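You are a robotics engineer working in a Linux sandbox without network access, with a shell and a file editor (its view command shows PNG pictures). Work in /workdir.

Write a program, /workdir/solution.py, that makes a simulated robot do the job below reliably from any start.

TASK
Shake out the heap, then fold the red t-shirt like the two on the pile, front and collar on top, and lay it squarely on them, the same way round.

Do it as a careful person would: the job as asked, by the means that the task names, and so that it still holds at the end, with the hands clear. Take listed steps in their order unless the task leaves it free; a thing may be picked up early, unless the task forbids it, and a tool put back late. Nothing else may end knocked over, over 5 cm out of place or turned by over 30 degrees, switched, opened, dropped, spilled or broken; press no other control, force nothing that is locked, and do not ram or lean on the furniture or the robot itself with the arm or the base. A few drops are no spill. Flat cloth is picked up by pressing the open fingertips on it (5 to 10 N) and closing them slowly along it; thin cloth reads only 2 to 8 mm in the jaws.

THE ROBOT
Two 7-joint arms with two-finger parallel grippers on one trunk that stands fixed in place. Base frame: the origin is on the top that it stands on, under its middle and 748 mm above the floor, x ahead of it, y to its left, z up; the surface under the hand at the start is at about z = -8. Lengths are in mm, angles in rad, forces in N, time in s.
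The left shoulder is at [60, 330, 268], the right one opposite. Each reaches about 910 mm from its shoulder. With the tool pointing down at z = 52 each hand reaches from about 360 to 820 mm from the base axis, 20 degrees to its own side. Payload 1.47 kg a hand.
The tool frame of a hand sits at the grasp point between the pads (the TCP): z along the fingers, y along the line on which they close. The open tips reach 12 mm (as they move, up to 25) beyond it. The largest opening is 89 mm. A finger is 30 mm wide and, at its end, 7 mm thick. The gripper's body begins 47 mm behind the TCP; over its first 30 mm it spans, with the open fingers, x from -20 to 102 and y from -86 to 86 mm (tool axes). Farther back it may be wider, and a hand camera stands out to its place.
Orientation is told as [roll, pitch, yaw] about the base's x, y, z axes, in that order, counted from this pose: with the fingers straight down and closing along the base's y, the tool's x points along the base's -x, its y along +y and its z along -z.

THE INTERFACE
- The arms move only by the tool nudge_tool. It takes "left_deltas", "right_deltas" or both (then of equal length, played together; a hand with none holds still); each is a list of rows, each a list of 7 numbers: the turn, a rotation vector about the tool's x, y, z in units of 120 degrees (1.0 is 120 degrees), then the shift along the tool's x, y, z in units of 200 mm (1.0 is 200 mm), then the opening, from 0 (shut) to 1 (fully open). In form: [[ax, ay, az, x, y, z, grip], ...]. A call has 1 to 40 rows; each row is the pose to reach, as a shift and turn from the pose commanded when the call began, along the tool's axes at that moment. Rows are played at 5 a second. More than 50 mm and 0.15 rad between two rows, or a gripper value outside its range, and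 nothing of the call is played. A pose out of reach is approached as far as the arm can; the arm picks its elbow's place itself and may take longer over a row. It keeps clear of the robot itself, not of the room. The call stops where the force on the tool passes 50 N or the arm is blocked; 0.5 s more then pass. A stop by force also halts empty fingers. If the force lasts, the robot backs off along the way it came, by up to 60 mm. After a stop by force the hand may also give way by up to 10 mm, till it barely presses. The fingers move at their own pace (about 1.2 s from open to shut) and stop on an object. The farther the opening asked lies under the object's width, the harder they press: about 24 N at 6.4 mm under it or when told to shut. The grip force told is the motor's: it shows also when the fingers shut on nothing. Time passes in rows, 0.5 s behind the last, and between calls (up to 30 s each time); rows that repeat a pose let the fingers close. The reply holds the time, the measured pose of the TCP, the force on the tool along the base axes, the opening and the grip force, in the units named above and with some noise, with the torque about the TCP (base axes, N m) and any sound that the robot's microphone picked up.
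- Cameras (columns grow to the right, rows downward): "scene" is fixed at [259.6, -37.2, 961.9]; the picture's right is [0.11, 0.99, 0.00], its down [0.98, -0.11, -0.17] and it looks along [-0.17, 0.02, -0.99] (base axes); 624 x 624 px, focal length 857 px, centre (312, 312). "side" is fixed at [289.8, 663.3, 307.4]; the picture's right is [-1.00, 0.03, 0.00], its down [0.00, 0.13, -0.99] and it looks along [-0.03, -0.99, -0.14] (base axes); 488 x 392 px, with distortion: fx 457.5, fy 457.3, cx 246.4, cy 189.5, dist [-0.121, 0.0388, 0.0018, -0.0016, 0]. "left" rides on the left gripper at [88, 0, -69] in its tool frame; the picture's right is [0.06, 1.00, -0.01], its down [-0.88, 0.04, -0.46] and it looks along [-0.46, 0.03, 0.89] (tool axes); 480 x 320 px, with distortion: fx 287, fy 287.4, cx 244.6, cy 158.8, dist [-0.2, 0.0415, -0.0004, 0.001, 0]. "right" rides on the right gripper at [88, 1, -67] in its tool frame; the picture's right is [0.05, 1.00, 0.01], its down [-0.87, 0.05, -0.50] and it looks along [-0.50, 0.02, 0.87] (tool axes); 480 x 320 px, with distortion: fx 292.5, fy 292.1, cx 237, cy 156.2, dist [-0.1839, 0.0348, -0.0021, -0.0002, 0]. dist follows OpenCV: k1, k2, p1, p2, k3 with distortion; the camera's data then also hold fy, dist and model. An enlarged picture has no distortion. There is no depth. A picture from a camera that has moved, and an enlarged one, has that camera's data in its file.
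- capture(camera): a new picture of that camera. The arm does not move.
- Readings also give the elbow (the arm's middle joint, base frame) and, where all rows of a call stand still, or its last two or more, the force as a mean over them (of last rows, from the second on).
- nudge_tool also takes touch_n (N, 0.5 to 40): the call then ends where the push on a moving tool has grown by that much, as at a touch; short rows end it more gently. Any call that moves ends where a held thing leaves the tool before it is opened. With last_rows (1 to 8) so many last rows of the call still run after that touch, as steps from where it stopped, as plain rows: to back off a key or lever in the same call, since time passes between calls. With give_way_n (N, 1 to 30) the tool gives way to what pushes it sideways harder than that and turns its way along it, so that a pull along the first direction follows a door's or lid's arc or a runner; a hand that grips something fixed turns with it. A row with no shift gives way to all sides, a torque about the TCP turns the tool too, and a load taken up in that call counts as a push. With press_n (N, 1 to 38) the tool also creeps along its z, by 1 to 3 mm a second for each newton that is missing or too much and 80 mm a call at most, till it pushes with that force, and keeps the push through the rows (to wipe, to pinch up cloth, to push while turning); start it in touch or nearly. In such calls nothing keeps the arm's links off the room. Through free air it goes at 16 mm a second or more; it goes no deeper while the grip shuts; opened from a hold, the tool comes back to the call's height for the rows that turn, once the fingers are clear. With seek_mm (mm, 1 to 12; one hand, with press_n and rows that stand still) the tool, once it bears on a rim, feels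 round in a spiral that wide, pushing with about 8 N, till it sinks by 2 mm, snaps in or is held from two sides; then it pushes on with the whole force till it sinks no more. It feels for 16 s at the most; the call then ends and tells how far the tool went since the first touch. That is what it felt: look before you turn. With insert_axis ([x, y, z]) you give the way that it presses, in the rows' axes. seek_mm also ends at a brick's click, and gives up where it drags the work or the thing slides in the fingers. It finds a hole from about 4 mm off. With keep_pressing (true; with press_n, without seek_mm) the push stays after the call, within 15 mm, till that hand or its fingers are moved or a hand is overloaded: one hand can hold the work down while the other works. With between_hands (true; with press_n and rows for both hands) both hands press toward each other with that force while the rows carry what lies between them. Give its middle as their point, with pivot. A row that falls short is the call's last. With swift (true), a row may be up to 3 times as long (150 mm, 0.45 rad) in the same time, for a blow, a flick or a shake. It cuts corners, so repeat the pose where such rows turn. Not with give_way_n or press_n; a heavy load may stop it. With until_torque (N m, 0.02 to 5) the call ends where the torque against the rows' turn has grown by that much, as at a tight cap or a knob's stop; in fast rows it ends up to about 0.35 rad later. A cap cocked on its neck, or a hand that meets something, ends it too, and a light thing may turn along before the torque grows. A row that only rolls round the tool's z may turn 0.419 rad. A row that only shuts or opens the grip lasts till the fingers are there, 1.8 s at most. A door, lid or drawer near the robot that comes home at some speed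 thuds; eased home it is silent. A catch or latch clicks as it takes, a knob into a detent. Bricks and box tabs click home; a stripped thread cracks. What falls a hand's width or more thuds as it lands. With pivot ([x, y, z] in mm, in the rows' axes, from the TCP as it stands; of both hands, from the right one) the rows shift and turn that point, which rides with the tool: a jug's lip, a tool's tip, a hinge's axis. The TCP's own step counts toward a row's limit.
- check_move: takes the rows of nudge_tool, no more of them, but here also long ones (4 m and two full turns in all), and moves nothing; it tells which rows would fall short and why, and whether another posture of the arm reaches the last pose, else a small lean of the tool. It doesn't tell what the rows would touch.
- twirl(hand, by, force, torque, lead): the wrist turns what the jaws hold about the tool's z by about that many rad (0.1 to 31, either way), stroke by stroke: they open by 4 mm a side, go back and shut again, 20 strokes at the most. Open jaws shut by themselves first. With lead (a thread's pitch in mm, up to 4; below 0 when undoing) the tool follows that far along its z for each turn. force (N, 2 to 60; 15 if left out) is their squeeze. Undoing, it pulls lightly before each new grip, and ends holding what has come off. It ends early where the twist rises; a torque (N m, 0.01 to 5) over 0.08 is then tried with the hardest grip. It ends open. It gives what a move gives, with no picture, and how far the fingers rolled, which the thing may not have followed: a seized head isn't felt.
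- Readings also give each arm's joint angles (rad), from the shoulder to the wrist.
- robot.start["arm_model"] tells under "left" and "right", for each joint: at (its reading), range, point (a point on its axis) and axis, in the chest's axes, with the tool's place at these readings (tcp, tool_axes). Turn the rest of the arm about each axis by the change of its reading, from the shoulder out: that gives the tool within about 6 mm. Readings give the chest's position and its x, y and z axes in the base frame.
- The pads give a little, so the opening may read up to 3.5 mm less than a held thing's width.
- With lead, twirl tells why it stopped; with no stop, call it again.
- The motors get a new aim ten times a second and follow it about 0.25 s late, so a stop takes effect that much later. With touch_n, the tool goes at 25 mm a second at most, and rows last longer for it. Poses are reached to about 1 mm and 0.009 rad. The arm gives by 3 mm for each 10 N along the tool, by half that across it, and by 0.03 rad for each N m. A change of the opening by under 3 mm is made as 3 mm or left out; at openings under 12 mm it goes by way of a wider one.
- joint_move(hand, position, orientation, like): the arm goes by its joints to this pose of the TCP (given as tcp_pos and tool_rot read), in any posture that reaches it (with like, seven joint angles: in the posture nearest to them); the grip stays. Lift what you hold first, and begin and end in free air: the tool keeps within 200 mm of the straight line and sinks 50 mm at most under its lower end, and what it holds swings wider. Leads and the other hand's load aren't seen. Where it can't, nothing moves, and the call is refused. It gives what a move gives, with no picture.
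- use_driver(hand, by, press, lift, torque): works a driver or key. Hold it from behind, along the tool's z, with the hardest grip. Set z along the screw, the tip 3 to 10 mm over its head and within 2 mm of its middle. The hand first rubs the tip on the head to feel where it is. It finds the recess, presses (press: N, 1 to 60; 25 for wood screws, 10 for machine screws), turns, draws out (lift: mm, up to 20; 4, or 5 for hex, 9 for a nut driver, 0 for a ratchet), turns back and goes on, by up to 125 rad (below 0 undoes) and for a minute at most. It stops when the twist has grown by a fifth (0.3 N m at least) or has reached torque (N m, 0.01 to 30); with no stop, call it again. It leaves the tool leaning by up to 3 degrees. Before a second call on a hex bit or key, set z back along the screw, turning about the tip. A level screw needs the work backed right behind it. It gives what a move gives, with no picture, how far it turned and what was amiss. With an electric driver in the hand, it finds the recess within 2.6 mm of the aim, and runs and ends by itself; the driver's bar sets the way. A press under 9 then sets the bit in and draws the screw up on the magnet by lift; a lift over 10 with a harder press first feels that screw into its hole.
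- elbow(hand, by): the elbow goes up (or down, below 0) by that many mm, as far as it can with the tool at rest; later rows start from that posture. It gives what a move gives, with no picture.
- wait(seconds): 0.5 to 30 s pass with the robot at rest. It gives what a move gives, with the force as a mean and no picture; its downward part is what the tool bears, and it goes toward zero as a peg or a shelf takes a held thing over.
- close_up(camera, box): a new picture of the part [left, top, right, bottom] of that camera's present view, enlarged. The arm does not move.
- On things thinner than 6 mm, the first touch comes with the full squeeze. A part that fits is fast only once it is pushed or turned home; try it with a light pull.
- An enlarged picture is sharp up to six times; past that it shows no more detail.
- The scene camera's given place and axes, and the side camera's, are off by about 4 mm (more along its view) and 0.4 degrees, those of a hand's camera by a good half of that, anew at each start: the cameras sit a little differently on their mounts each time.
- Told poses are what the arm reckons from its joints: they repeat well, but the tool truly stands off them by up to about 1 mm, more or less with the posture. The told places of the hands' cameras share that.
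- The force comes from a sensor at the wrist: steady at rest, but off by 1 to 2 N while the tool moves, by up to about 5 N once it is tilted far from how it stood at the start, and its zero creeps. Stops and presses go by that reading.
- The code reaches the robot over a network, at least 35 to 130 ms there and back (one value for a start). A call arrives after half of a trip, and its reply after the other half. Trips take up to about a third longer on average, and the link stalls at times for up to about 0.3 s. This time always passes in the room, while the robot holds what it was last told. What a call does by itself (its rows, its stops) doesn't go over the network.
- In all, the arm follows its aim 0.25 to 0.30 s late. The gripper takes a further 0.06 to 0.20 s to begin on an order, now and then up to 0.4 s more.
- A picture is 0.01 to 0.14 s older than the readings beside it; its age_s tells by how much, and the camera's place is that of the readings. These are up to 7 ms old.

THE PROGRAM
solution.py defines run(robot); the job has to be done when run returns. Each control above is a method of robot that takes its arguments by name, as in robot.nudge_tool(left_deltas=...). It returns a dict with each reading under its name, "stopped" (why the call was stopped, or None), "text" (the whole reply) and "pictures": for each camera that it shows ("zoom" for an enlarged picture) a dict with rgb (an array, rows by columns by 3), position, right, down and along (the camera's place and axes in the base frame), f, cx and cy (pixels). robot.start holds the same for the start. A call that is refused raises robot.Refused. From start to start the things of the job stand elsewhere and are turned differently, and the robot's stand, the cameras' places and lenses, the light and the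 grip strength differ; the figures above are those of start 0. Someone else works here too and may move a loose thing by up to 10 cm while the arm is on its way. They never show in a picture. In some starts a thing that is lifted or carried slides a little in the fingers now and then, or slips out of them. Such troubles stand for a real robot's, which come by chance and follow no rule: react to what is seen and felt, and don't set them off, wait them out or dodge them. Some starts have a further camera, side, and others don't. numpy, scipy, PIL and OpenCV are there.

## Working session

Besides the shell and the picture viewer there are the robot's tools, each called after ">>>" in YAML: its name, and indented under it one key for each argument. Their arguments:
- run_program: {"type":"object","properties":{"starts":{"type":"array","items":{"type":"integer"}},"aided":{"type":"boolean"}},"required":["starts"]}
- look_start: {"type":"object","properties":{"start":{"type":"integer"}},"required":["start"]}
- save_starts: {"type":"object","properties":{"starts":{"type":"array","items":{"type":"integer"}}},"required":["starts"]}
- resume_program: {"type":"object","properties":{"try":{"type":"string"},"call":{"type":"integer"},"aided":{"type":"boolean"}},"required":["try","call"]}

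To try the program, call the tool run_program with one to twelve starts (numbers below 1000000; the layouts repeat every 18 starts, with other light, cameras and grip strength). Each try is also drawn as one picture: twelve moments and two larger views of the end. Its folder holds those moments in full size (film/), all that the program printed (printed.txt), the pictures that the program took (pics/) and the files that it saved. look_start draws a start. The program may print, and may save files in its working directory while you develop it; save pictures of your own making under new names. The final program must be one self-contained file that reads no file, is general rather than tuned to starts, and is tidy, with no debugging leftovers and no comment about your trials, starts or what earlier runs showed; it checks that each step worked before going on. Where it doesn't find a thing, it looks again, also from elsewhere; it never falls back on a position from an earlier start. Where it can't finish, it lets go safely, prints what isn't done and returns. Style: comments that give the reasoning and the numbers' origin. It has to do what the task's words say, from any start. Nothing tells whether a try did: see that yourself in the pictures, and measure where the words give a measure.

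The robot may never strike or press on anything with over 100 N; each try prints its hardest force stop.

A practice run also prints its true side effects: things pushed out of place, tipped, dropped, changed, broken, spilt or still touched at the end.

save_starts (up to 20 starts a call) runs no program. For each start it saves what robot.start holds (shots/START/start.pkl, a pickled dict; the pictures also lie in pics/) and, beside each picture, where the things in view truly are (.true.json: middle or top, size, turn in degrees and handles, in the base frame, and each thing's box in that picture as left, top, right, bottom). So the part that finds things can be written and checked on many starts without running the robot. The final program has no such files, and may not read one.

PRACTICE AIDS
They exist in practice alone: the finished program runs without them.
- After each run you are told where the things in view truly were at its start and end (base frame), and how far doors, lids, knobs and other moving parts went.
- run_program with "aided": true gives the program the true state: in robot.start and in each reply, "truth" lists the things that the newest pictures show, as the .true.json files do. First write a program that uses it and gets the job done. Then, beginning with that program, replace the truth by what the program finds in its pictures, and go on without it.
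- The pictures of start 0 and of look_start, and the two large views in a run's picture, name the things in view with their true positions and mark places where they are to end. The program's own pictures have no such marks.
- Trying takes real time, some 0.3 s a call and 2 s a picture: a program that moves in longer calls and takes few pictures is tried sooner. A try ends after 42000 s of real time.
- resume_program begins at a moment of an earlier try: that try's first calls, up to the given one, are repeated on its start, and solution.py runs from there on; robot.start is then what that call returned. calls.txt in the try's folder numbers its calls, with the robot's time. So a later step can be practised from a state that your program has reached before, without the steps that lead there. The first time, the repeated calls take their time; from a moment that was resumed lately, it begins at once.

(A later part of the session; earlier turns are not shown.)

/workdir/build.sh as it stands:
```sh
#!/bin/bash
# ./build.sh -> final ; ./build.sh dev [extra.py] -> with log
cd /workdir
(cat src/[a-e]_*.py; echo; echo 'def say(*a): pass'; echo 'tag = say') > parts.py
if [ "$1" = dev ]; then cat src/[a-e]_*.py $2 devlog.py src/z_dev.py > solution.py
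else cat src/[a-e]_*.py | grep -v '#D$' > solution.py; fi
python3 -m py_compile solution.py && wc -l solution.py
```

```bash
cd /workdir; sed -n 1,380p src/e_job.py
```

```text
# ---------------------------------------------------------------- looking

class Eyes:
    """Looks straight down with a hand's camera: seen so, the height of the cloth hardly shifts
    its outline, and these cameras are the best calibrated ones."""

    def __init__(self, robot, arms, room):
        self.robot, self.arms, self.room = robot, arms, room
        self.alarm = np.inf     # the middle of the outline that last seemed to have been moved
        self.mounts = {}
        for hand in HANDS:
            picture, axes = self.capture(hand), tool_axes(arms.pose[hand])
            self.mounts[hand] = ((picture["position"] - np.array(robot.start[hand + "_tcp_pos"])) @ axes,
                                 picture["along"] @ axes)

    def capture(self, hand):
        self.hand, self.picture = hand, self.robot.capture(camera=hand)["pictures"][hand]
        return self.picture

    def view_pose(self, hand, middle, height, yaw):
        """The fingers fill the picture's lower corners, so `middle` is put 0.09 rad above its centre."""
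        eye, gaze = self.mounts[hand]
        pose = np.array([0, 0, 0, yaw, 0, 0, FULL_OPEN])
        slant = (tool_axes(pose) @ gaze)[:2]
        pose[4:6] = np.arcsin(norm(slant)) * unit(slant)
        axes = tool_axes(pose)
        pose[:3] = [*(middle + 0.09 * height * heading(yaw)), height] - axes @ eye - tcp_offset(pose, axes)
        return pose

    def views(self, hand, middle, height):
        way = middle - SHOULDER[hand][:2]
        options = np.array(list(itertools.product((0, 50, 100), angle_of(way) + np.arange(0.3, 6, 0.25))))
        poses = np.array([self.view_pose(hand, middle, height - lower, yaw) for lower, yaw in options])
        return Choices(hand, poses, options[:, 0] / 15 + norm(way) / 200, self.room, spare=30)

    def look(self, middle, height):
        """A picture from over that place, or from as near to it as an arm safely gets."""
        for place in np.linspace(middle, (300, 0), 6):
            views = {hand: self.views(hand, place, height) for hand in HANDS}
            hand = min(HANDS, key=lambda h: views[h].cost[0])
            if views[hand].cost[0] < AWKWARD:
                break
        self.arms.open_wide()
        self.arms.reach({hand: views[hand].poses[0], OTHER[hand]: PARKED[OTHER[hand]]})
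        return self.capture(hand)

    def enlarge(self, places, z, margin):
        """A close-up, within the last picture, of these places and `margin` mm round them."""
        picture = self.picture
        pixels = project(picture, np.column_stack([places, np.full(len(places), z)]))
        size = np.array(picture["rgb"].shape[1::-1])
        need = np.ptp(pixels, axis=0) + 2 * margin * picture["f"] / (picture["position"][2] - z)
        half = size * min((need / size).max(), 0.95) / 2
        middle = np.clip((pixels.min(0) + pixels.max(0)) / 2, half, size - half)
        box = np.concatenate([middle - half, middle + half]).round().astype(int).tolist()
        return self.robot.close_up(camera=self.hand, box=box)["pictures"]["zoom"]

    def overviews(self):
        """Ever more pictures of the bench: first of its middle, then from either side."""
        self.arms.open_wide()
        self.arms.reach({h: self.view_pose(h, np.array([375, 210 * SIDE[h]]), 700, PI) for h in HANDS})
        pictures = [self.capture(hand) for hand in HANDS]
        yield pictures
        for place in ((280, 560), (280, -560), (300, 0)):
            pictures.append(self.look(np.array(place, float), 620))
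            yield pictures

    def red_in(self, picture, z, grid):
        rgb, seen = grid.view(picture, z)
        mask = red_cloth(rgb, seen & self.room.on_bench(grid.places()), grid.cell)
        # Even a tight heap covers more than a hand's span squared.
        return Outline(grid, mask) if mask is not None and mask.sum() * grid.cell ** 2 > 120 ** 2 else None

    def shirt_places(self, guess):
        if guess is not None:
            yield guess
        for pictures in self.overviews():
            found = [self.red_in(picture, self.room.level + 20, self.room.grid) for picture in pictures[-2:]]
            if any(found):
                yield max(filter(None, found), key=lambda outline: outline.area).middle

    def shirt(self, guess, z, height):
        """The red shirt's outline, taken to lie at height z."""
        for place in self.shirt_places(guess):
            for _ in range(3):
                rough = self.red_in(self.look(place, height), z, Grid(place, 480, 3.0))
                if rough is None:
                    break
                if norm(rough.middle - place) < 55:
                    return self.red_in(self.enlarge(rough.edge, z, 45), z, Grid(rough.middle, 350)) or rough
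                place = rough.middle
        raise Impossible("the red shirt is nowhere to be seen")

    def yellow_places(self, pictures):
        """Where the pile may be, likeliest first. Bare wood leads by up to 6 grey levels, and
        seems framed by up to 0.2."""
        def score(measure, grid, picture):
            rgb, seen = grid.view(picture, room.level + 30)
            return grid.read(measure(grid, rgb, seen & room.on_bench(grid.places())), places)

        room, places = self.room, self.room.grid.places()
        lead = np.max([score(yellow_lead, room.grid, picture) / 6 for picture in pictures]
                      + [score(framing, Grid(picture["position"][:2], 600, 4.0, axis), picture) / 0.2
                         for picture in pictures for axis in heading(np.arange(6) * PI / 12)], 0)
        lead[places[..., 0] < 50] = 0       # behind the robot's feet
        for _ in range(3):
            if lead.max() > 1:
                place = places.reshape(-1, 2)[lead.argmax()]
                lead[norm(places - place) < 150] = 0
                yield place

    def pile(self, place, top=None):
        """The pile's top shirt and its height, or None. The outline is that of the shirt's
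        rounded sides, 8 mm under its top. Two folded shirts are about 35 mm high."""
        z = self.room.level + 35 if top is None else top
        for _ in range(2):
            self.look(place, 500)
            picture = self.enlarge([place], z, 185)
            pile = find_pile(picture, z - 8, place)
            if pile is None or norm(pile.outline.middle - place) < 40:
                break
            place = pile.outline.middle
        if pile is not None and top is None:
            hand = self.hand
            self.arms.move({hand: [shifted(self.arms.pose[hand], 140 * unit((330, 0) - place + (0, 150 * SIDE[hand])))]})
            self.capture(hand)
            z = matching_height(picture, self.enlarge([place], z, 185), pile.outline.middle, z + np.arange(-20, 31))
            pile = find_pile(picture, z - 8, pile.outline.middle)
        return pile and (pile, z)

    def finds_moved(self, hands, z, outline, middle, half, tint, least):
        """Whether these hands' cameras show the cloth `least` mm or more off its outline. If a
        new look after such an alarm gave the same outline, the alarm was false."""
        moved = drift(map(self.capture, hands), z, outline, middle, half, tint)
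        say('drift', moved)  #D
        if norm(moved) < least or norm(outline.middle - self.alarm) < 8:
            return False
        self.alarm = outline.middle
        return True

    def collar_error(self):
        """How far the collar's end of a half-laid packet lies to the left of the pile's. The
        hanging half hides the far side from each camera, so each judges its own side. An edge
        that is not seen counts as lying right."""
        pile, errors = self.room.pile, []
        grid = Grid(pile.at(pile.length - 5), (60, 160), axis=pile.up)
        starts = pile.at(pile.length - np.arange(36.0, 56.0))       # at the shoulders
        for hand in HANDS:
            rgb, seen = grid.view(self.capture(hand), self.room.pile_top + 25)      # it still lies loosely
            red = redness(blur(rgb, 1)) * seen
            mask = largest_part(red > max(0.11, 0.42 * np.percentile(red, 90)))
            if mask.sum() < 1500:
                continue
            side = np.sign(dot(self.arms.pose[hand][:2] - pile.hem, pile.across))
            outward = side * pile.across
            reach = Outline(grid, mask).reach(starts, outward)
            shown = grid.read(1.0 * seen, starts + (reach[:, None] + 4) * outward) * (reach > 0) > 0.5
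            error = np.median(reach) - pile.outline.reach(starts, outward).max()
            if shown.mean() > 0.6 and abs(error) < 45:      # else the hanging half is in the way
                errors.append(side * error)
        say('   sides', errors)  #D
        # Each is good to 8 mm. If they disagree by far more, neither is trusted.
        return np.mean(errors) if errors and np.ptp(errors) < 30 else 0


# ---------------------------------------------------------------- handling the cloth

class Hands:
    """Carries out pairs of tracks."""

    def __init__(self, arms, eyes, room):
        self.arms, self.eyes, self.room = arms, eyes, room
        self.deeper = 0         # after a miss, the next pinch is set this much farther in
        self.inset = 0          # and so is its outer finger, if that landed on something

    def holding(self):
        """Pinched cloth reads 2 mm or more, empty jaws 0."""
        return [hand for hand in HANDS if self.arms.pose[hand][6] == 0 and self.arms.width(hand) > 0.9]

    def touch_bench(self, shirt_middle):
        """The bench's height, felt at a bare place. The robot stands within about 1 cm of it."""
        room, arms = self.room, self.arms
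        places = Grid((390, 0), (120, 480), 20.0).places().reshape(-1, 2)
        clear = np.minimum(room.margin(places), norm(places - shirt_middle) - 200)
        merits = np.minimum(clear, 90) - abs(norm(abs(places) - SHOULDER["left"][:2]) - 370) / 10
        for _ in range(3):
            place = places[merits.argmax()]
            hand = "left" if place[1] > 0 else "right"
            pose = np.array([*place, 20, PI + angle_of(place - SHOULDER[hand][:2]), 0, 0, 40])
            pose = Choices(hand, pose + np.outer(np.linspace(-2.4, 2.4, 9), np.eye(7)[3]), 0.0, room, spare=40).poses[0]
            arms.reach({hand: shifted(pose, up=130), OTHER[hand]: PARKED[OTHER[hand]]})
            arms.move({hand: [pose]})
            arms.play({hand: [shifted(pose, up=-1.5 * k) for k in range(1, 36)]}, touch_n=3)
            level = arms.pose[hand][2]
            arms.move({hand: [shifted(pose, up=130)]})
            if -26 < level < 12:
                return level
            merits[norm(places - place) < 150] -= 1000
        raise Setback("the bench's top was not felt")

    def approach(self, grips, tracks):
        """Bring the hands over their first Stations, in a way that lets them reach all others.
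        Gives each hand's Grip and poses. The controller's check does not know that the elbows are
        raised on the way, so if no plan passes it, an easy one is taken all the same."""
        plans = itertools.takewhile(lambda item: item[0] < UNSAFE, plan_tracks(tracks, self.room))
        doubted = []
        for cost, plan in itertools.chain(itertools.islice(plans, 4), doubted):
            say('plan', cost and round(cost), {h: p[[0, -3]].round(2).tolist() for h, p in plan.items()})  #D
            first = {hand: poses[0] for hand, poses in plan.items()}
            self.arms.reach(stand_off(first, self.room, 140))
            own = {hand: min(grips, key=lambda g: norm(g.middle - first[hand][:2])) for hand in HANDS}
            paths = {h: [first[h], shifted(first[h], own[h].held - own[h].middle), *plan[h][1:]] for h in HANDS}
            if cost is None or self.arms.can(paths):
                self.arms.move({hand: [shifted(pose, up=75)] for hand, pose in first.items()}, 25)
                return own, plan
            if cost < AWKWARD:
                doubted.append((None, plan))
        raise Setback("the arms cannot do that where the shirt lies")

    def pinch(self, outline, grips, tracks):
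        """Press the open fingertips on the cloth and close them along it. Gives the plan."""
        arms, (grips, plan) = self.arms, self.approach(grips, tracks)
        if any(self.eyes.finds_moved([h], plan[h][0, 2] + 6, outline, plan[h][0, :2], 70, redness, 25) for h in HANDS):
            raise Missed("the shirt has been moved")
        down = {hand: shifted(plan[hand][0], -(self.deeper + self.inset) * grip.out, 4, grip.opening + 2 * self.deeper)
                for hand, grip in grips.items()}
        arms.move({hand: [shifted(pose, up=14)] for hand, pose in down.items()})
        arms.play({hand: [pose] for hand, pose in down.items()}, touch_n=10)
        early = bool(arms.reading["stopped"])
        if early and not self.inset:        # once both fingers are over the cloth, it is only thick
            self.inset = 14
            raise Missed("something lies under a finger")
        shares = [0] * (8 if early else 4) + [0.25, 0.5, 0.75, 1, 1]
        rows = {hand: [shifted(pose, (grips[hand].held - grips[hand].middle) * k, opening=pose[6] * (1 - k))
                       for k in shares] for hand, pose in arms.pose.items()}
        closed = arms.play(rows, press_n=9.5 if self.deeper else 7)
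        arms.trail = [{hand: shifted(pose, up=12) for hand, pose in arms.pose.items()}]
        if not closed or len(self.holding()) < 2:
            self.deeper = min(self.deeper + 4, 8)
            raise Missed("a pinch came up empty")
        self.deeper = self.inset = 0
        return plan

    def follow(self, plan, first, last, stride):
        self.arms.move({hand: poses[first:last] for hand, poses in plan.items()}, stride)
        if len(self.holding()) < 2:
            raise Missed("the shirt slipped out of the fingers")

    def travel(self, plan, first, last, period):
        """Carry hanging cloth in a whole number of its swings (`period` rows), so that it ends still."""
        way = max(norm(np.diff(poses[first - 1:last, :3], axis=0)).sum() for poses in plan.values())
        self.follow(plan, first, last, max(way, 1) / (period * np.ceil(max(way, 1) / (36 * period))))

    def stretch(self, plan, most):
        """Draw the hands apart until the cloth is taut, then ease it."""
        arms = self.arms
        apart, planned = (plan["left"][k, :2] - plan["right"][k, :2] for k in (TAUT - 1, TAUT))
        rows = {hand: [] for hand in HANDS}
        for span, (hand, poses) in itertools.product(np.linspace(norm(apart), most, 25)[1:], plan.items()):
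            share = np.clip((span - norm(apart)) / max(norm(planned) - norm(apart), (most - norm(apart)) / 2), 0, 1)
            pose = poses[TAUT - 1] + share * (poses[TAUT] - poses[TAUT - 1]) * [0, 0, 0, 0, 1, 1, 0]
            rows[hand].append(shifted(pose, SIDE[hand] * unit(apart) * (span - norm(apart)) / 2))
        clear = arms.clear_poses(rows)
        if clear:
            arms.play({hand: rows[hand][:clear] for hand in HANDS}, touch_n=4)
            arms.move({h: [shifted(arms.pose[h], -SIDE[h] * unit(apart) * 8)] for h in HANDS})

    def shake(self):
        arms = self.arms
        arms.play({h: [shifted(arms.pose[h], up=up) for up in (-25, 30, -35, 30, -35, 0)] for h in HANDS}, swift=True)

    def release(self, plan):
        """The fingers take about 0.6 s to open, so the first three rows are short."""
        paths = {}
        for hand, (*_, down, swept, risen) in plan.items():
            way = unit(swept[:2] - down[:2])
            paths[hand] = [shifted(down, way * by, (swept[2] - down[2]) * by / 16, share * swept[6])
                           for by, share in ((3, 0.6), (8, 1), (16, 1))]
            paths[hand] += [swept, risen]
        self.arms.move(paths)
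        self.withdraw()

    def withdraw(self):
        arms = self.arms
        up = np.clip(self.room.level + 170 - min(pose[2] for pose in arms.pose.values()), 0, 120)
        arms.move({hand: [pose] for hand, pose in stand_off(arms.pose, self.room, up).items()})

    def one_hand(self, stations, room):
        """Bring a hand over the first of the Stations that it reaches. Gives it and its poses. The
        other hand waits high up, which sets its upper arm upright and out of the way."""
        _, hand, poses = single_handed(stations, room)
        if poses:
            self.arms.reach(stand_off({hand: poses[0], OTHER[hand]: PARKED[OTHER[hand]]}, room, 150))
            self.arms.move({hand: [shifted(poses[0], up=100)]}, 15)
        return hand, poses

    def slide(self, packet, by, turn):
        """Shift and turn the packet under the fingertips. Their pads hold on it, and its layers on
        each other, better than it does on the bench; a harder press would shear the layers."""
        arms, (hand, poses) = self.arms, self.one_hand(sliding(packet, by, turn, self.room), self.room)
        if len(poses) < 3:
            raise Setback("no hand can slide the shirt that way")
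        arms.move({hand: poses[:1]})
        arms.play({hand: poses[:1] * 16}, press_n=5)
        path = np.linspace(poses[0], poses[-1], min(int(max(norm(by) / 14, abs(turn) / 0.07)) + 2, 39))
        arms.play({hand: [shifted(pose, up=arms.pose[hand][2] - pose[2]) for pose in (*path, path[-1])]}, press_n=5)
        say('slid', by, turn)  #D
        arms.move({hand: [shifted(arms.pose[hand], up=60)]}, 20)
        self.withdraw()

    def push_pile(self, by):
        nudges = pushing(self.room.pile, by, self.room)
        hand, poses = self.one_hand(nudges, self.room.with_pile(None))
        if len(poses) < len(nudges):
            raise Setback("no hand can push the pile that way")
        say('push', by, hand, np.array(poses)[:, :6].round(2).tolist())  #D
        self.arms.move({hand: poses}, 15)
        self.withdraw()

    def stroke(self, stations, room):
        """Move the fingertips slowly through the Stations, if a hand reaches them all."""
        if len(single_handed(stations, room)[2]) < len(stations):
            return False
        hand, poses = self.one_hand(stations, room)
        self.arms.move({hand: [shifted(poses[0], up=20), *poses, shifted(poses[-1], up=60)]}, [40, *[14] * len(poses), 40])
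        self.withdraw()
        return True

    def tuck_in(self, strip):
        """Push back a sleeve's end that sticks out over a folded side. Tells if there was one.
        The fingers rise over the strip's own edge, which is some 10 mm thick."""
        along, side, tip, edge = protrusion(strip)
        say('tuck', along, side, tip, edge)  #D
        return tip > max(edge, strip_widths(self.room)[0] / 2 - 8) + 10 and self.stroke(
            [Station(strip.at(along, side * off), self.room.level + up, angle_of(strip.across), pressing=True)
             for off, up in ((tip + 18, 3), (edge + 12, 5), (edge, 13), (edge - 25, 17))], self.room)

    def square_up(self, outline, out):
        """Push back what hangs more than 10 mm over that side of the pile. Tells if anything did.
        The fingertips pass over the lowest shirt. Cloth springs back, so they go half their
        width beyond the pile's edge."""
        room = self.room
        line = (room.pile.outline.edge @ out).max()
        beyond = outline.edge @ out - line
        if beyond.max() < 10:
            return False
        along = outline.edge[beyond > beyond.max() / 2] @ left_of(out)
        say('square', out, beyond.max(), np.ptp(along))  #D
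        return self.stroke([Station(np.median(along) * left_of(out) + (line + off) * out, room.pile_top - 7,
                                    angle_of(left_of(out)), np.clip(np.ptp(along) / 2 - 10, 12, 56), pressing=True)
                            for off in (beyond.max() + 30, 2, 2, 35)], room.with_pile(None))

    def pat(self, body):
        """Pat the air out of the shirt on the pile. Fingertips that go down to just under the
        pile's former top press with about 5 N."""
        places = [body.at(along * body.length, over * body.width) for along, over in (
            (0.3, -0.27), (0.3, 0), (0.3, 0.27), (0.62, 0.27), (0.62, 0), (0.62, -0.27), (0.46, -0.14), (0.46, 0.14))]
        z = max(self.room.pile_top - 6, self.room.level + 22)
        stations = [Station(place, z, angle_of(body.up), 34, pressing=True) for place in places]
        hand, poses = self.one_hand(stations, self.room)
        if poses:
            self.arms.move({hand: [shifted(pose, up=up) for pose in poses for up in (70, 30, 0, 0, 35, 70)]})
            self.withdraw()

    def let_go(self):
        """After a setback: take what is held back the way it came, open the fingers and rise."""
        arms = self.arms
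        with contextlib.suppress(Setback, arms.robot.Refused):
            if self.holding():
                arms.move({hand: [poses[hand] for poses in reversed(arms.trail)] for hand in HANDS}, 46)
        with contextlib.suppress(Setback, arms.robot.Refused):
            arms.move({h: [shifted(pose, up=up, opening=max(pose[6], 36)) for up in (2, 2, 60)]
                       for h, pose in arms.pose.items()})
        with contextlib.suppress(Setback, arms.robot.Refused):
            self.withdraw()


# ---------------------------------------------------------------- the job

class Job:
```

```bash
cd /workdir; sed -n 380,760p src/e_job.py; cat src/z_dev.py
```

```text
class Job:
    """The steps of the task. Each begins with a look, which also checks the step before it."""

    def __init__(self, robot):
        self.room = Room()
        self.arms = Arms(robot, self.room)
        self.eyes = Eyes(robot, self.arms, self.room)
        self.hands = Hands(self.arms, self.eyes, self.room)
        self.place = self.up = None         # where the shirt is thought to lie, and its collar to point
        self.width = self.length = None     # of its body, laid flat
        self.size = None                    # of the shirts on the pile, before anything touched them
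        self.stacking = None                # how it is to go on the pile
        self.home = None                    # the pile as it lay, if it had to be drawn in
        self.stacked = False
        self.chance = np.random.default_rng(0)

    def get_bearings(self):
        room, eyes = self.room, self.eyes
        for pictures in eyes.overviews():
            room.survey(pictures)
            heaps = [eyes.red_in(picture, 20, room.grid) for picture in pictures]
            pile = any(heaps) and next(filter(None, map(eyes.pile, eyes.yellow_places(pictures[-2:]))), None)
            if pile:
                break
        else:
            raise Impossible("the heap and the pile were not both found")
        room.set_pile(*pile)
        self.place = max(filter(None, heaps), key=lambda outline: outline.area).middle
        room.level = self.hands.touch_bench(self.place)
        say('room', room.level, room.depth, 'pile', room.pile.outline.middle, np.degrees(angle_of(room.pile.up)), room.pile.width, room.pile.length, room.pile_top)  #D
        # A t-shirt is folded to a little over half its width, and in half lengthwise.
        self.width, self.length = 1.8 * room.pile.width, 2 * room.pile.length
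        self.size, self.stacking = room.pile.size(), plan_fetching(room)[1]

    def see_pile(self, expected):
        """Look at the pile, which may have been moved, and if it is not there, round about."""
        def places():
            yield expected.outline.middle
            yield from eyes.yellow_places([eyes.look(expected.outline.middle, 650)])

        eyes, top = self.eyes, self.room.pile_top
        self.room.set_pile(*next(filter(None, (eyes.pile(place, top) for place in places())), (expected, top)))

    def shift_pile(self, by):
        """Push the pile and look how far it went. If the red shirt hides it, that shirt shows it."""
        room = self.room
        before = self.see_stacked().outline.middle if self.stacked else None
        try:
            self.hands.push_pile(by)
        except Setback as setback:
            print(f"The push was broken off: {setback}.")
            self.hands.let_go()
        if self.stacked:
            self.place = before + by
            room.set_pile(room.pile.moved(self.see_stacked().outline.middle - before), room.pile_top)
        else:
            self.see_pile(room.pile.moved(by))

    def fetch_pile(self):
        """Plan the stacking. A pile that the hands cannot both work on is pushed out for it."""
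        self.see_pile(self.room.pile)
        for _ in range(4):
            by, self.stacking = plan_fetching(self.room, self.place)
            if not by.any():
                return
            tag('fetch')  #D
            self.home = self.home or self.room.pile
            self.shift_pile(by)
        raise Impossible("the pile could not be brought within reach")

    def return_pile(self):
        """Push a pile that was fetched back to its place."""
        for pushes_left in reversed(range(4 * bool(self.home))):
            tag('finback')  #D
            by = self.home.outline.middle - self.room.pile.outline.middle
            say('from home', by)  #D
            if norm(by) < 25:
                return
            if not pushes_left:
                raise Impossible("the pile is not back in its place")
            self.shift_pile(by)

    def see(self, thickness=4, height=650):
        outline = self.eyes.shirt(self.place, self.room.level + thickness, height)
        self.place = outline.middle
        return outline

    def see_stacked(self):
        return folded_body(self.see(self.room.pile_top + 10 - self.room.level, 500), self.room.pile.up)

    def persist(self, step, *arguments):
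        """A step whose pinch missed is begun anew."""
        for _ in range(4):
            try:
                return step(*arguments)
            except Missed as miss:
                print(f"Trying again: {miss}.")
                self.hands.let_go()
        raise Setback("the cloth could not be pinched")

    def shake_out(self, outline, body, ends, shunned):
        """Lift the shirt by two tips, draw it taut, shake it and lay it out. Gives where they end.
        Of the tips that lie worst for the arms, so many are `shunned`."""
        @functools.cache
        def opening(*grips):
            return plan_opening([g.held for g in grips], grips[0].out + grips[1].out, 1.3 * self.width,
                                self.width, self.length, room, functools.partial(lay_tracks, grips))

        room, hands = self.room, self.hands
        tips = sorted(find_tips(outline, room), key=lambda tip: off_centre(tip.place))
        pairs = tip_pairs(tips[:max(len(tips) - shunned, 4)], body, ends, self.width, self.chance)[:8]
        if not pairs:
            raise Setback("the shirt has no two tips that can be taken")
        # A tip of a heap may be curled up and needs a long bite; a short one takes fewer layers.
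        ways = [(AWKWARD * rank + handicap, grips) for rank, pair in enumerate(pairs)
                for handicap, grips in tip_grips(pair, 42 if ends is None else 32)]
        grips = cheapest(ways, lambda grips: best_cost([[grip.press(room.level)] for grip in grips], room),
                         lambda grips: opening(*grips)[0], usual=30, seconds=25)[1]
        tracks = opening(*grips)[1]
        say('tips', [g.held for g in grips])  #D
        plan = hands.pinch(outline, grips, tracks)
        order = sorted(HANDS, key=lambda hand: norm(plan[hand][0, :2] - grips[0].middle))
        hands.follow(plan, 1, TAUT, 45)
        hands.stretch(plan, max(1.6 * self.width, norm(grips[0].held - grips[1].held) + 40))
        hands.shake()
        # The span tells how far the shirt hangs, so the rest is planned anew.
        now = dict(self.arms.pose)
        held, jaws = np.array([now[h][:2] for h in HANDS]), [now[h][3] + PI / 2 for h in HANDS]
        pointing = plan["left"][-1, :2] - plan["left"][SINKING, :2]
        tracks = plan_opening(held, pointing, norm(held[0] - held[1]), self.width, self.length, room,
                              functools.partial(laying, held, jaws), now)[1]
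        plan = next(plan_tracks(tracks, room, now))[1]
        self.lay(plan, 1)
        return np.array([plan[hand][LETTING_GO, :2] for hand in order])

    def lay(self, plan, first):
        self.hands.travel(plan, first, SINKING, 5.45)       # a hanging shirt swings once in 1.1 s
        self.place = np.mean([poses[[SINKING, LETTING_GO], :2] for poses in plan.values()], (0, 1))
        self.hands.follow(plan, SINKING, LETTING_GO + 1, [27, 30, 40, 40, 14])
        self.hands.release(plan)

    def lay_by_hem(self, body, flip, spoilt):
        """Gives what the folding should cost at the best place."""
        grips = hem_grips(body)
        cost, tracks = plan_spreading(grips, flip, self.width, self.length, self.stacking, self.room, spoilt)
        self.up = unit(tracks[0][SINKING].pose[:2] - tracks[0][LETTING_GO].pose[:2])
        plan = self.hands.pinch(body.outline, grips, tracks)
        self.hands.follow(plan, 1, 3, 45)
        self.hands.travel(plan, 3, TAUT + 1, 5.45)
        self.hands.shake()
        self.lay(plan, TAUT + 1)
        return cost

    def see_neckline(self, body, z):
        return neckline(self.eyes.enlarge([body.at(body.length - 35)], z, 95), z, body)

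    def best_pull(self, body, bearable):
        """How far the shirt has to be pulled for the folding's cost to be bearable, or None."""
        size = body.width, body.length
        cost, (_, _, pull) = cheapest(with_pulls(0, (body.hem, body.up), *size, self.room),
                                      *folding_costs(*size, self.stacking, self.room, body=body))
        say('folding cost', cost, pull)  #D
        return pull if cost < bearable else None

    def spread(self):
        """Get the shirt to lie flat and face down, at a place where it can be folded: a hold by
        the sleeves straightens its hem, and one by the hem then opens its top. Gives its Body and
        the pull that it needs."""
        ends, by_hem, patience, best, spoilt, shunned = None, 0, 2, None, [], 0
        for attempt in range(24):
            tag('spread')  #D
            if attempt > PAR['loops']: break  #D
            try:
                outline = self.see()
                body = find_body(outline, 0.82 * self.width, 1.2 * self.width)
                # Rolled edges and wrinkles make it smaller; but its size is only reckoned from the pile's.
                least = 0.96 - 0.003 * attempt
                hem_straight = body is not None and body.width > least * self.width and body.roughness < 12
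                flat = hem_straight and body.length > least * self.length and lies_flat(body)
                face_up = flat and self.see_neckline(body, self.room.level + 4).plainness > NECKLINE_SHOWS
                say('body', body and (body.hem, body.up, body.width, body.length, body.roughness, collar_middle(body), body.top(np.linspace(-.6, .6, 13) * body.width)), flat, face_up)  #D
                pull = self.best_pull(body, best + 70 * max(by_hem, 1)) if best and flat and not face_up else None
                if pull is not None:
                    return body, pull
                if flat and by_hem < 5:
                    patience = 2
                if best and by_hem > (1 if flat else 0):      # the first lay may only have turned it part of the way
                    spoilt.append(self.up)
                if hem_straight and patience > 0:
                    ends, best = None, self.lay_by_hem(body, face_up, spoilt)
                    by_hem, patience = by_hem + 1, patience - 1
                else:
                    ends, by_hem, patience = self.shake_out(outline, body, ends, shunned), 0, 2
                shunned = 0
            except Setback as setback:
                print(f"Trying again: {setback}.")
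                self.hands.let_go()
                if not isinstance(setback, Missed):     # the same step would fail the same way
                    by_hem, patience, shunned = 5, 0, (shunned + 2 * (patience == 0)) % 10
        raise Impossible("the shirt would not lie flat")

    def turn_over(self, outline, ways):
        plan = self.hands.pinch(outline, *easiest(ways, self.room)[1])
        self.hands.follow(plan, 1, LETTING_GO + 1, 32)
        self.hands.release(plan)

    def expect(self, width, length, thickness=4, height=650):
        """Look at the shirt, which should by now be an oblong of about that size."""
        outline = self.see(thickness, height)
        sides_in = width < 1.1 * self.room.pile.width       # then the width is final
        body = folded_body(outline, self.up, 0.8 if sides_in else 0.5)
        say('expect', width, length, 'got', body.hem, body.up, body.width, body.length, body.roughness, overhang(body))  #D
        if abs(body.width - width) > (24 if sides_in else 30) or abs(body.length - length) > 35 or body.roughness > 16:
            raise Setback("a fold did not lie as it should")
        return body

    def fold_first_side(self, side, pull):
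        tag('side')  #D
        body = self.expect(self.width, self.length)
        self.turn_over(body.outline, side_folds(body, side, first_crease(body, side, self.room), self.room, pull))
        self.place = self.place + (pull - 30) * side * body.across

    def fold_second_side(self, side):
        body = self.expect((self.width + strip_widths(self.room)[1]) / 2, self.length)
        self.turn_over(body.outline, side_folds(body, side, second_crease(body, side, self.room), self.room))

    def fold_hem(self):
        tag('strip')  #D
        body = self.expect(strip_widths(self.room)[1], self.length, 7)
        for _ in range(2):
            if self.hands.tuck_in(body):
                body = self.expect(strip_widths(self.room)[1], self.length, 7)
        self.turn_over(body.outline, hem_folds(body, self.room))
        self.place = body.at(0.75 * body.length)

    def fold(self, body, pull):
        self.up = body.up
        self.persist(self.fold_first_side, near_side(body.up), pull)
        self.persist(self.fold_second_side, -near_side(body.up))
        self.persist(self.fold_hem)

    def ready_packet(self):
        """Look at the packet and, if it cannot be carried from where it lies, slide it to a better
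        place. Gives its outline and the Grips and tracks of the carry."""
        room = self.room
        for slides_left in reversed(range(3)):
            tag('packet')  #D
            packet = self.expect(strip_widths(room)[1], room.pile.length, 12, 500)
            cost, grips, tracks = carry(packet, self.stacking)
            say('carry', cost)  #D
            if cost < EXTRA_STEP or not slides_left:
                break
            least, (by, turn) = plan_sliding(packet, self.stacking)
            say('packet slide', least, by, turn)  #D
            if least > cost:
                break
            self.hands.slide(packet, by, turn)
            self.place, self.up = self.place + by, heading(angle_of(packet.up) + turn)
        return packet.outline, grips, tracks

    def stack(self):
        room, hands = self.room, self.hands
        tag('pile')  #D
        self.fetch_pile()
        plan = hands.pinch(*self.ready_packet())
        hands.follow(plan, 1, 3, 40)
        hands.travel(plan, 3, SINKING, 3.9)       # the packet swings once in 0.8 s
        tag('hang')  #D
        pile = room.pile.outline
        if self.eyes.finds_moved(HANDS, room.pile_top - 8, pile, pile.middle, 170, yellowness, 16):
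            raise Missed("the pile has been moved")
        plan = self.aim_collar(plan)
        hands.follow(plan, HALF_DOWN + 1, LETTING_GO + 1, [30, 14])
        self.place, self.stacked = room.pile.outline.middle, True
        hands.release(plan)

    def aim_collar(self, plan):
        """Lay the packet's collar half down and look. One pinch often takes more cloth than the
        other, so that it lands askew: it is then lifted and laid again. Gives the amended plan."""
        pile, hands = self.room.pile, self.hands
        plan = {hand: poses[SINKING - 1:] for hand, poses in plan.items()}
        hands.follow(plan, 1, HALF_DOWN + 1, [20, 30, 36])
        for _ in range(2):
            tag('half')  #D
            aside = self.eyes.collar_error()
            say('collar error', round(aside))  #D
            if abs(aside) < 9:
                break
            fold = np.mean([poses[LETTING_GO, :2] for poses in plan.values()], 0)
            amended = ({hand: turned(poses, fold, -part * aside / (0.7 * pile.length)) for hand, poses in plan.items()}
                       for part in (1, 0.7, 0.4))
            better = next((paths for paths in amended
                           if self.arms.clear_poses(paths) == len(paths["left"]) and self.arms.can(paths)), None)
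            if better is None:
                break
            hands.follow({hand: [*plan[hand][2::-1], better[hand][0]] for hand in HANDS}, 0, None, [36, 30, 20, 5])
            plan = better
            hands.follow(plan, 1, HALF_DOWN + 1, [20, 30, 36])
        else:  #D
            say('collar error', round(self.eyes.collar_error()))  #D
        return plan

    def neaten(self):
        pile = self.room.pile
        self.hands.pat(pile)
        tag('fintuck')  #D
        outline = self.see_stacked().outline
        for out in (pile.across, -pile.across, -pile.up):
            if self.hands.square_up(outline, out):
                outline = self.see_stacked().outline

    def inspect(self):
        """What is amiss with the shirt on the pile, if anything."""
        tag('final')  #D
        pile, body = self.room.pile, self.see_stacked()
        ways = np.array([pile.up, -pile.up, pile.across, -pile.across]).T
        edges = (body.outline.edge @ ways).max(0) - (pile.outline.edge @ ways).max(0)
        neck = self.see_neckline(body, self.room.pile_top + 10)
        print('edges', edges.round(), 'size', round(body.width), (body.size() - self.size).round(), 'collar', neck.aside, 'turn', np.degrees(wrap(angle_of(body.up) - angle_of(pile.up))).round(), 'over', round(overhang(body)), 'rough', round(body.roughness, 1), round(neck.plainness, 2))  #D
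        if abs(edges).max() > 25:
            return "the shirt's edges are not on the pile's"
        if abs(body.size() - self.size).max() > 25:
            return "the shirt is not the size of those on the pile"
        if dot(body.up, pile.up) < np.cos(np.radians(15)):
            return "the shirt lies askew"
        if overhang(body) > 15:
            return "a part of the shirt sticks out"
        if neck.plainness > NECKLINE_SHOWS and abs(neck.aside) > body.width / 6:
            return "the shirt's collar is not in its middle third"
        # It was seen to lie face down before it was turned over, so a faint neckline will do.
        return None if neck.plainness > 0.8 * NECKLINE_SHOWS else "the shirt's collar does not show"

    def unstack(self):
        room, hands = self.room, self.hands
        tag('unstack')  #D
        packet = self.see_stacked()
        plan = hands.pinch(packet.outline, *plan_unstacking(packet, room))
        hands.follow(plan, 1, 3, 40)
        self.lay(plan, 3)
        self.stacked = False

    def work(self):
        for tries_left in reversed(range(4)):
            if tries_left >= PAR['tries']: continue  #D
            try:
                if self.stacking is None:
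                    self.get_bearings()
                if self.stacked:
                    self.persist(self.unstack)
                self.fold(*self.spread())
                self.persist(self.stack)
                self.neaten()
            except Setback as setback:
                print(f"Setback: {setback}.")
                self.hands.let_go()
            fault = self.inspect() if self.stacked else "the shirt is not on the pile"
            fault = fault or (PAR['redo'] and tries_left and 'forced')  #D
            if not fault:
                print("The red shirt lies folded on the pile.")
                return
            if not tries_left:
                raise Impossible(fault)
            print(f"Starting over: {fault}.")


def run(robot):
    job = Job(robot)
    for part in (job.work, job.return_pile):
        try:
            part()
        except (Impossible, Setback, robot.Refused) as reason:
            job.hands.let_go()
            print(f"The job is not done: {reason}.")


_run = run
def run(robot):
    global say, tag
    import traceback
    r = Logged(robot); say = r.say
    def tag(t): r.tag = t
    rng = np.random.default_rng(int(abs(sum(robot.start['left_tcp_pos'])) * 10))
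    pick = {k: v[rng.integers(len(v))] for k, v in VAR.items()}
    PAR.update(pick); say('VAR', pick)
    try: _run(r)
    except Exception:
        s = traceback.format_exc(); say(s); print(s[-300:])
    say('END', time.time() - r.t0)
```

```bash
cd /workdir; ./build.sh; grep -n 'PAR\|say(\|tag(' solution.py; awk 'length>124' solution.py | wc -l; python3 -m pyflakes solution.py 2>&1 | head; cp -r src tmp/src_042; cp solution.py tmp/solution_042.py; cat fin2.py; cat fake2.py | head -60
```

```text
2269 solution.py
611:PARKED = {hand: resting(hand, 0.75 * SIDE[hand]) for hand in HANDS}     # out of the other's view
1595:        self.arms.reach({hand: views[hand].poses[0], OTHER[hand]: PARKED[OTHER[hand]]})
1740:            arms.reach({hand: shifted(pose, up=130), OTHER[hand]: PARKED[OTHER[hand]]})
1841:            self.arms.reach(stand_off({hand: poses[0], OTHER[hand]: PARKED[OTHER[hand]]}, room, 150))
0
python3.13: No module named pyflakes
# fin2.py RUNGLOBS [w] [cols]: finals of final builds, from pics/
import sys,glob,json,cv2,numpy as np
from parts import *; from mont import mont
def load(f):
    p={k:(np.array(v,float) if isinstance(v,list) else v) for k,v in json.load(open(f)).items()}
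    p['rgb']=cv2.imread(f[:-4]+'png')[:,:,::-1].copy(); return p
def centre(p,z):
    ray=p['along']+(240-p['cx'])/p['f']*p['right']+(160-p['cy'])/p['f']*p['down']; return (p['position']+ray*(z-p['position'][2])/ray[2])[:2]
def zooms(d): return [load(f) for f in sorted(glob.glob(d+'/pics/*_zoom.json'))]
if __name__=='__main__':
    from data import ZT
    w=int(sys.argv[2]) if len(sys.argv)>2 else 300; ims=[]
    for d in sorted(sum((glob.glob(f'runs/{g}') for g in sys.argv[1].split(',')),[])):
        n=int(d.split('start')[1].split('_')[0]); top=ZT[n%18]+34; Z=zooms(d)
        pp=[p for p in Z if np.median(redness(p['rgb'][130:190,210:270].astype(float)))<0.05][-1]
        pile=find_pile(pp,top-8,centre(pp,top))
        k=max(i for i,p in enumerate(Z) if 320/p['f']*(p['position'][2]-top)<215); p=Z[k-1]
        g=Grid(pile.outline.middle,250); b=folded_body(Outline(g,red_cloth(*g.view(p,top+10),1.)),pile.up)
        ways=np.array([pile.up,-pile.up,pile.across,-pile.across]).T
        print(n,'edges',((b.outline.edge@ways).max(0)-(pile.outline.edge@ways).max(0)).round(),'size',(b.size()-pile.size()).round(),'turn',np.degrees(wrap(angle_of(b.up)-angle_of(pile.up))).round(),'out',round(overhang(b)))
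        g=Grid(pile.outline.middle,150,300/(w-1),-pile.up); im=g.view(p,top+10)[0]
        im=cv2.resize(np.clip(im*min(2,235/np.percentile(im[w//3:2*w//3,w//3:2*w//3,0],90)),0,255).astype(np.uint8)[:,:,::-1].copy(),(w,w))
        cv2.polylines(im,[(((pile.outline.edge-g.origin)@g.axes.T/g.cell)[:,::-1]).round().astype(np.int32)],True,(0,255,0),1)
        cv2.putText(im,str(n),(3,14),0,.5,(255,255,255),1); ims.append(im)
    cv2.imwrite('tmp/a.png',mont(ims,int(sys.argv[3]) if len(sys.argv)>3 else 4))
# dry run for python errors: reaches every row, replays outlines
import pickle,sys,numpy as np,time
from scipy.spatial.transform import Rotation as Rot
import parts as P; from parts import *; from data import D; from fake import Fake
np.set_printoptions(precision=1,suppress=True,linewidth=220)
class F2(Fake):
    def nudge_tool(s,**kw):
        l=Fake.nudge_tool(s,**kw); l['stopped']=None
        for h in HANDS:
            a=Arms.__new__(Arms); a.reading=l; l[h+'_joint angles']=list(arm_shape(h,a.measured(h,40))[1])
        if kw.get('touch_n')==3:
            l['stopped']='touch'; h=[h for h in HANDS if h+'_deltas' in kw][0]; l[h+'_tcp_pos'][2]=-3.3+tip_reach(40)
        return l
    def joint_move(s,hand,position,orientation,like):
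        l=dict(s.l); l[hand+'_tcp_pos']=position; l[hand+'_tool_rot']=orientation; l[hand+'_joint angles']=like; l['stopped']=None; s.l=l; return l
    def elbow(s,**k): print('elbow'); return s.l
    def capture(s,camera):
        s.n=getattr(s,'n',0)+1
        return {'pictures':{camera:s.start['pictures'][camera] if s.n<3 or camera=='side' else D[3]['survey_'+camera]}}
    def close_up(s,camera,box): return {'pictures':{'zoom':D[3]['pileZ']}}
st=pickle.load(open('shots/3/start.pkl','rb'))
pics={p['tag']:p for p in pickle.load(open('runs/009_start39/pics.pkl','rb'))}
seq=[D[3]['heapZ']]+[pics[k] for k in ('laid1_rightZ','laid2_rightZ','laid2_rightZ','laid2_rightZ','sides_rightZ','half_rightZ','final_leftZ','final_leftZ')]
def see(self,thickness=4,height=650):
    self.eyes.look(self.place,height); k=len(seq); o=self.eyes.red_in(seq.pop(0) if k>1 else seq[0],thickness-3,Grid([360,50],450))
    if k==5: o=Outline(o.grid,o.mask&(o.grid.places()[...,1]>-150))
    self.place=o.middle; return o
P.strip_widths=lambda r:np.array([180.,186]); Job.see=see; P.drift=lambda *a:np.zeros(2); P.say=lambda *a: print(*[x for x in a if not isinstance(x,dict)])
ce=Eyes.collar_error; Eyes.collar_error=lambda s:(ce(s),12)[1]
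t=time.time(); run(F2(st,[])); print(time.time()-t)
```

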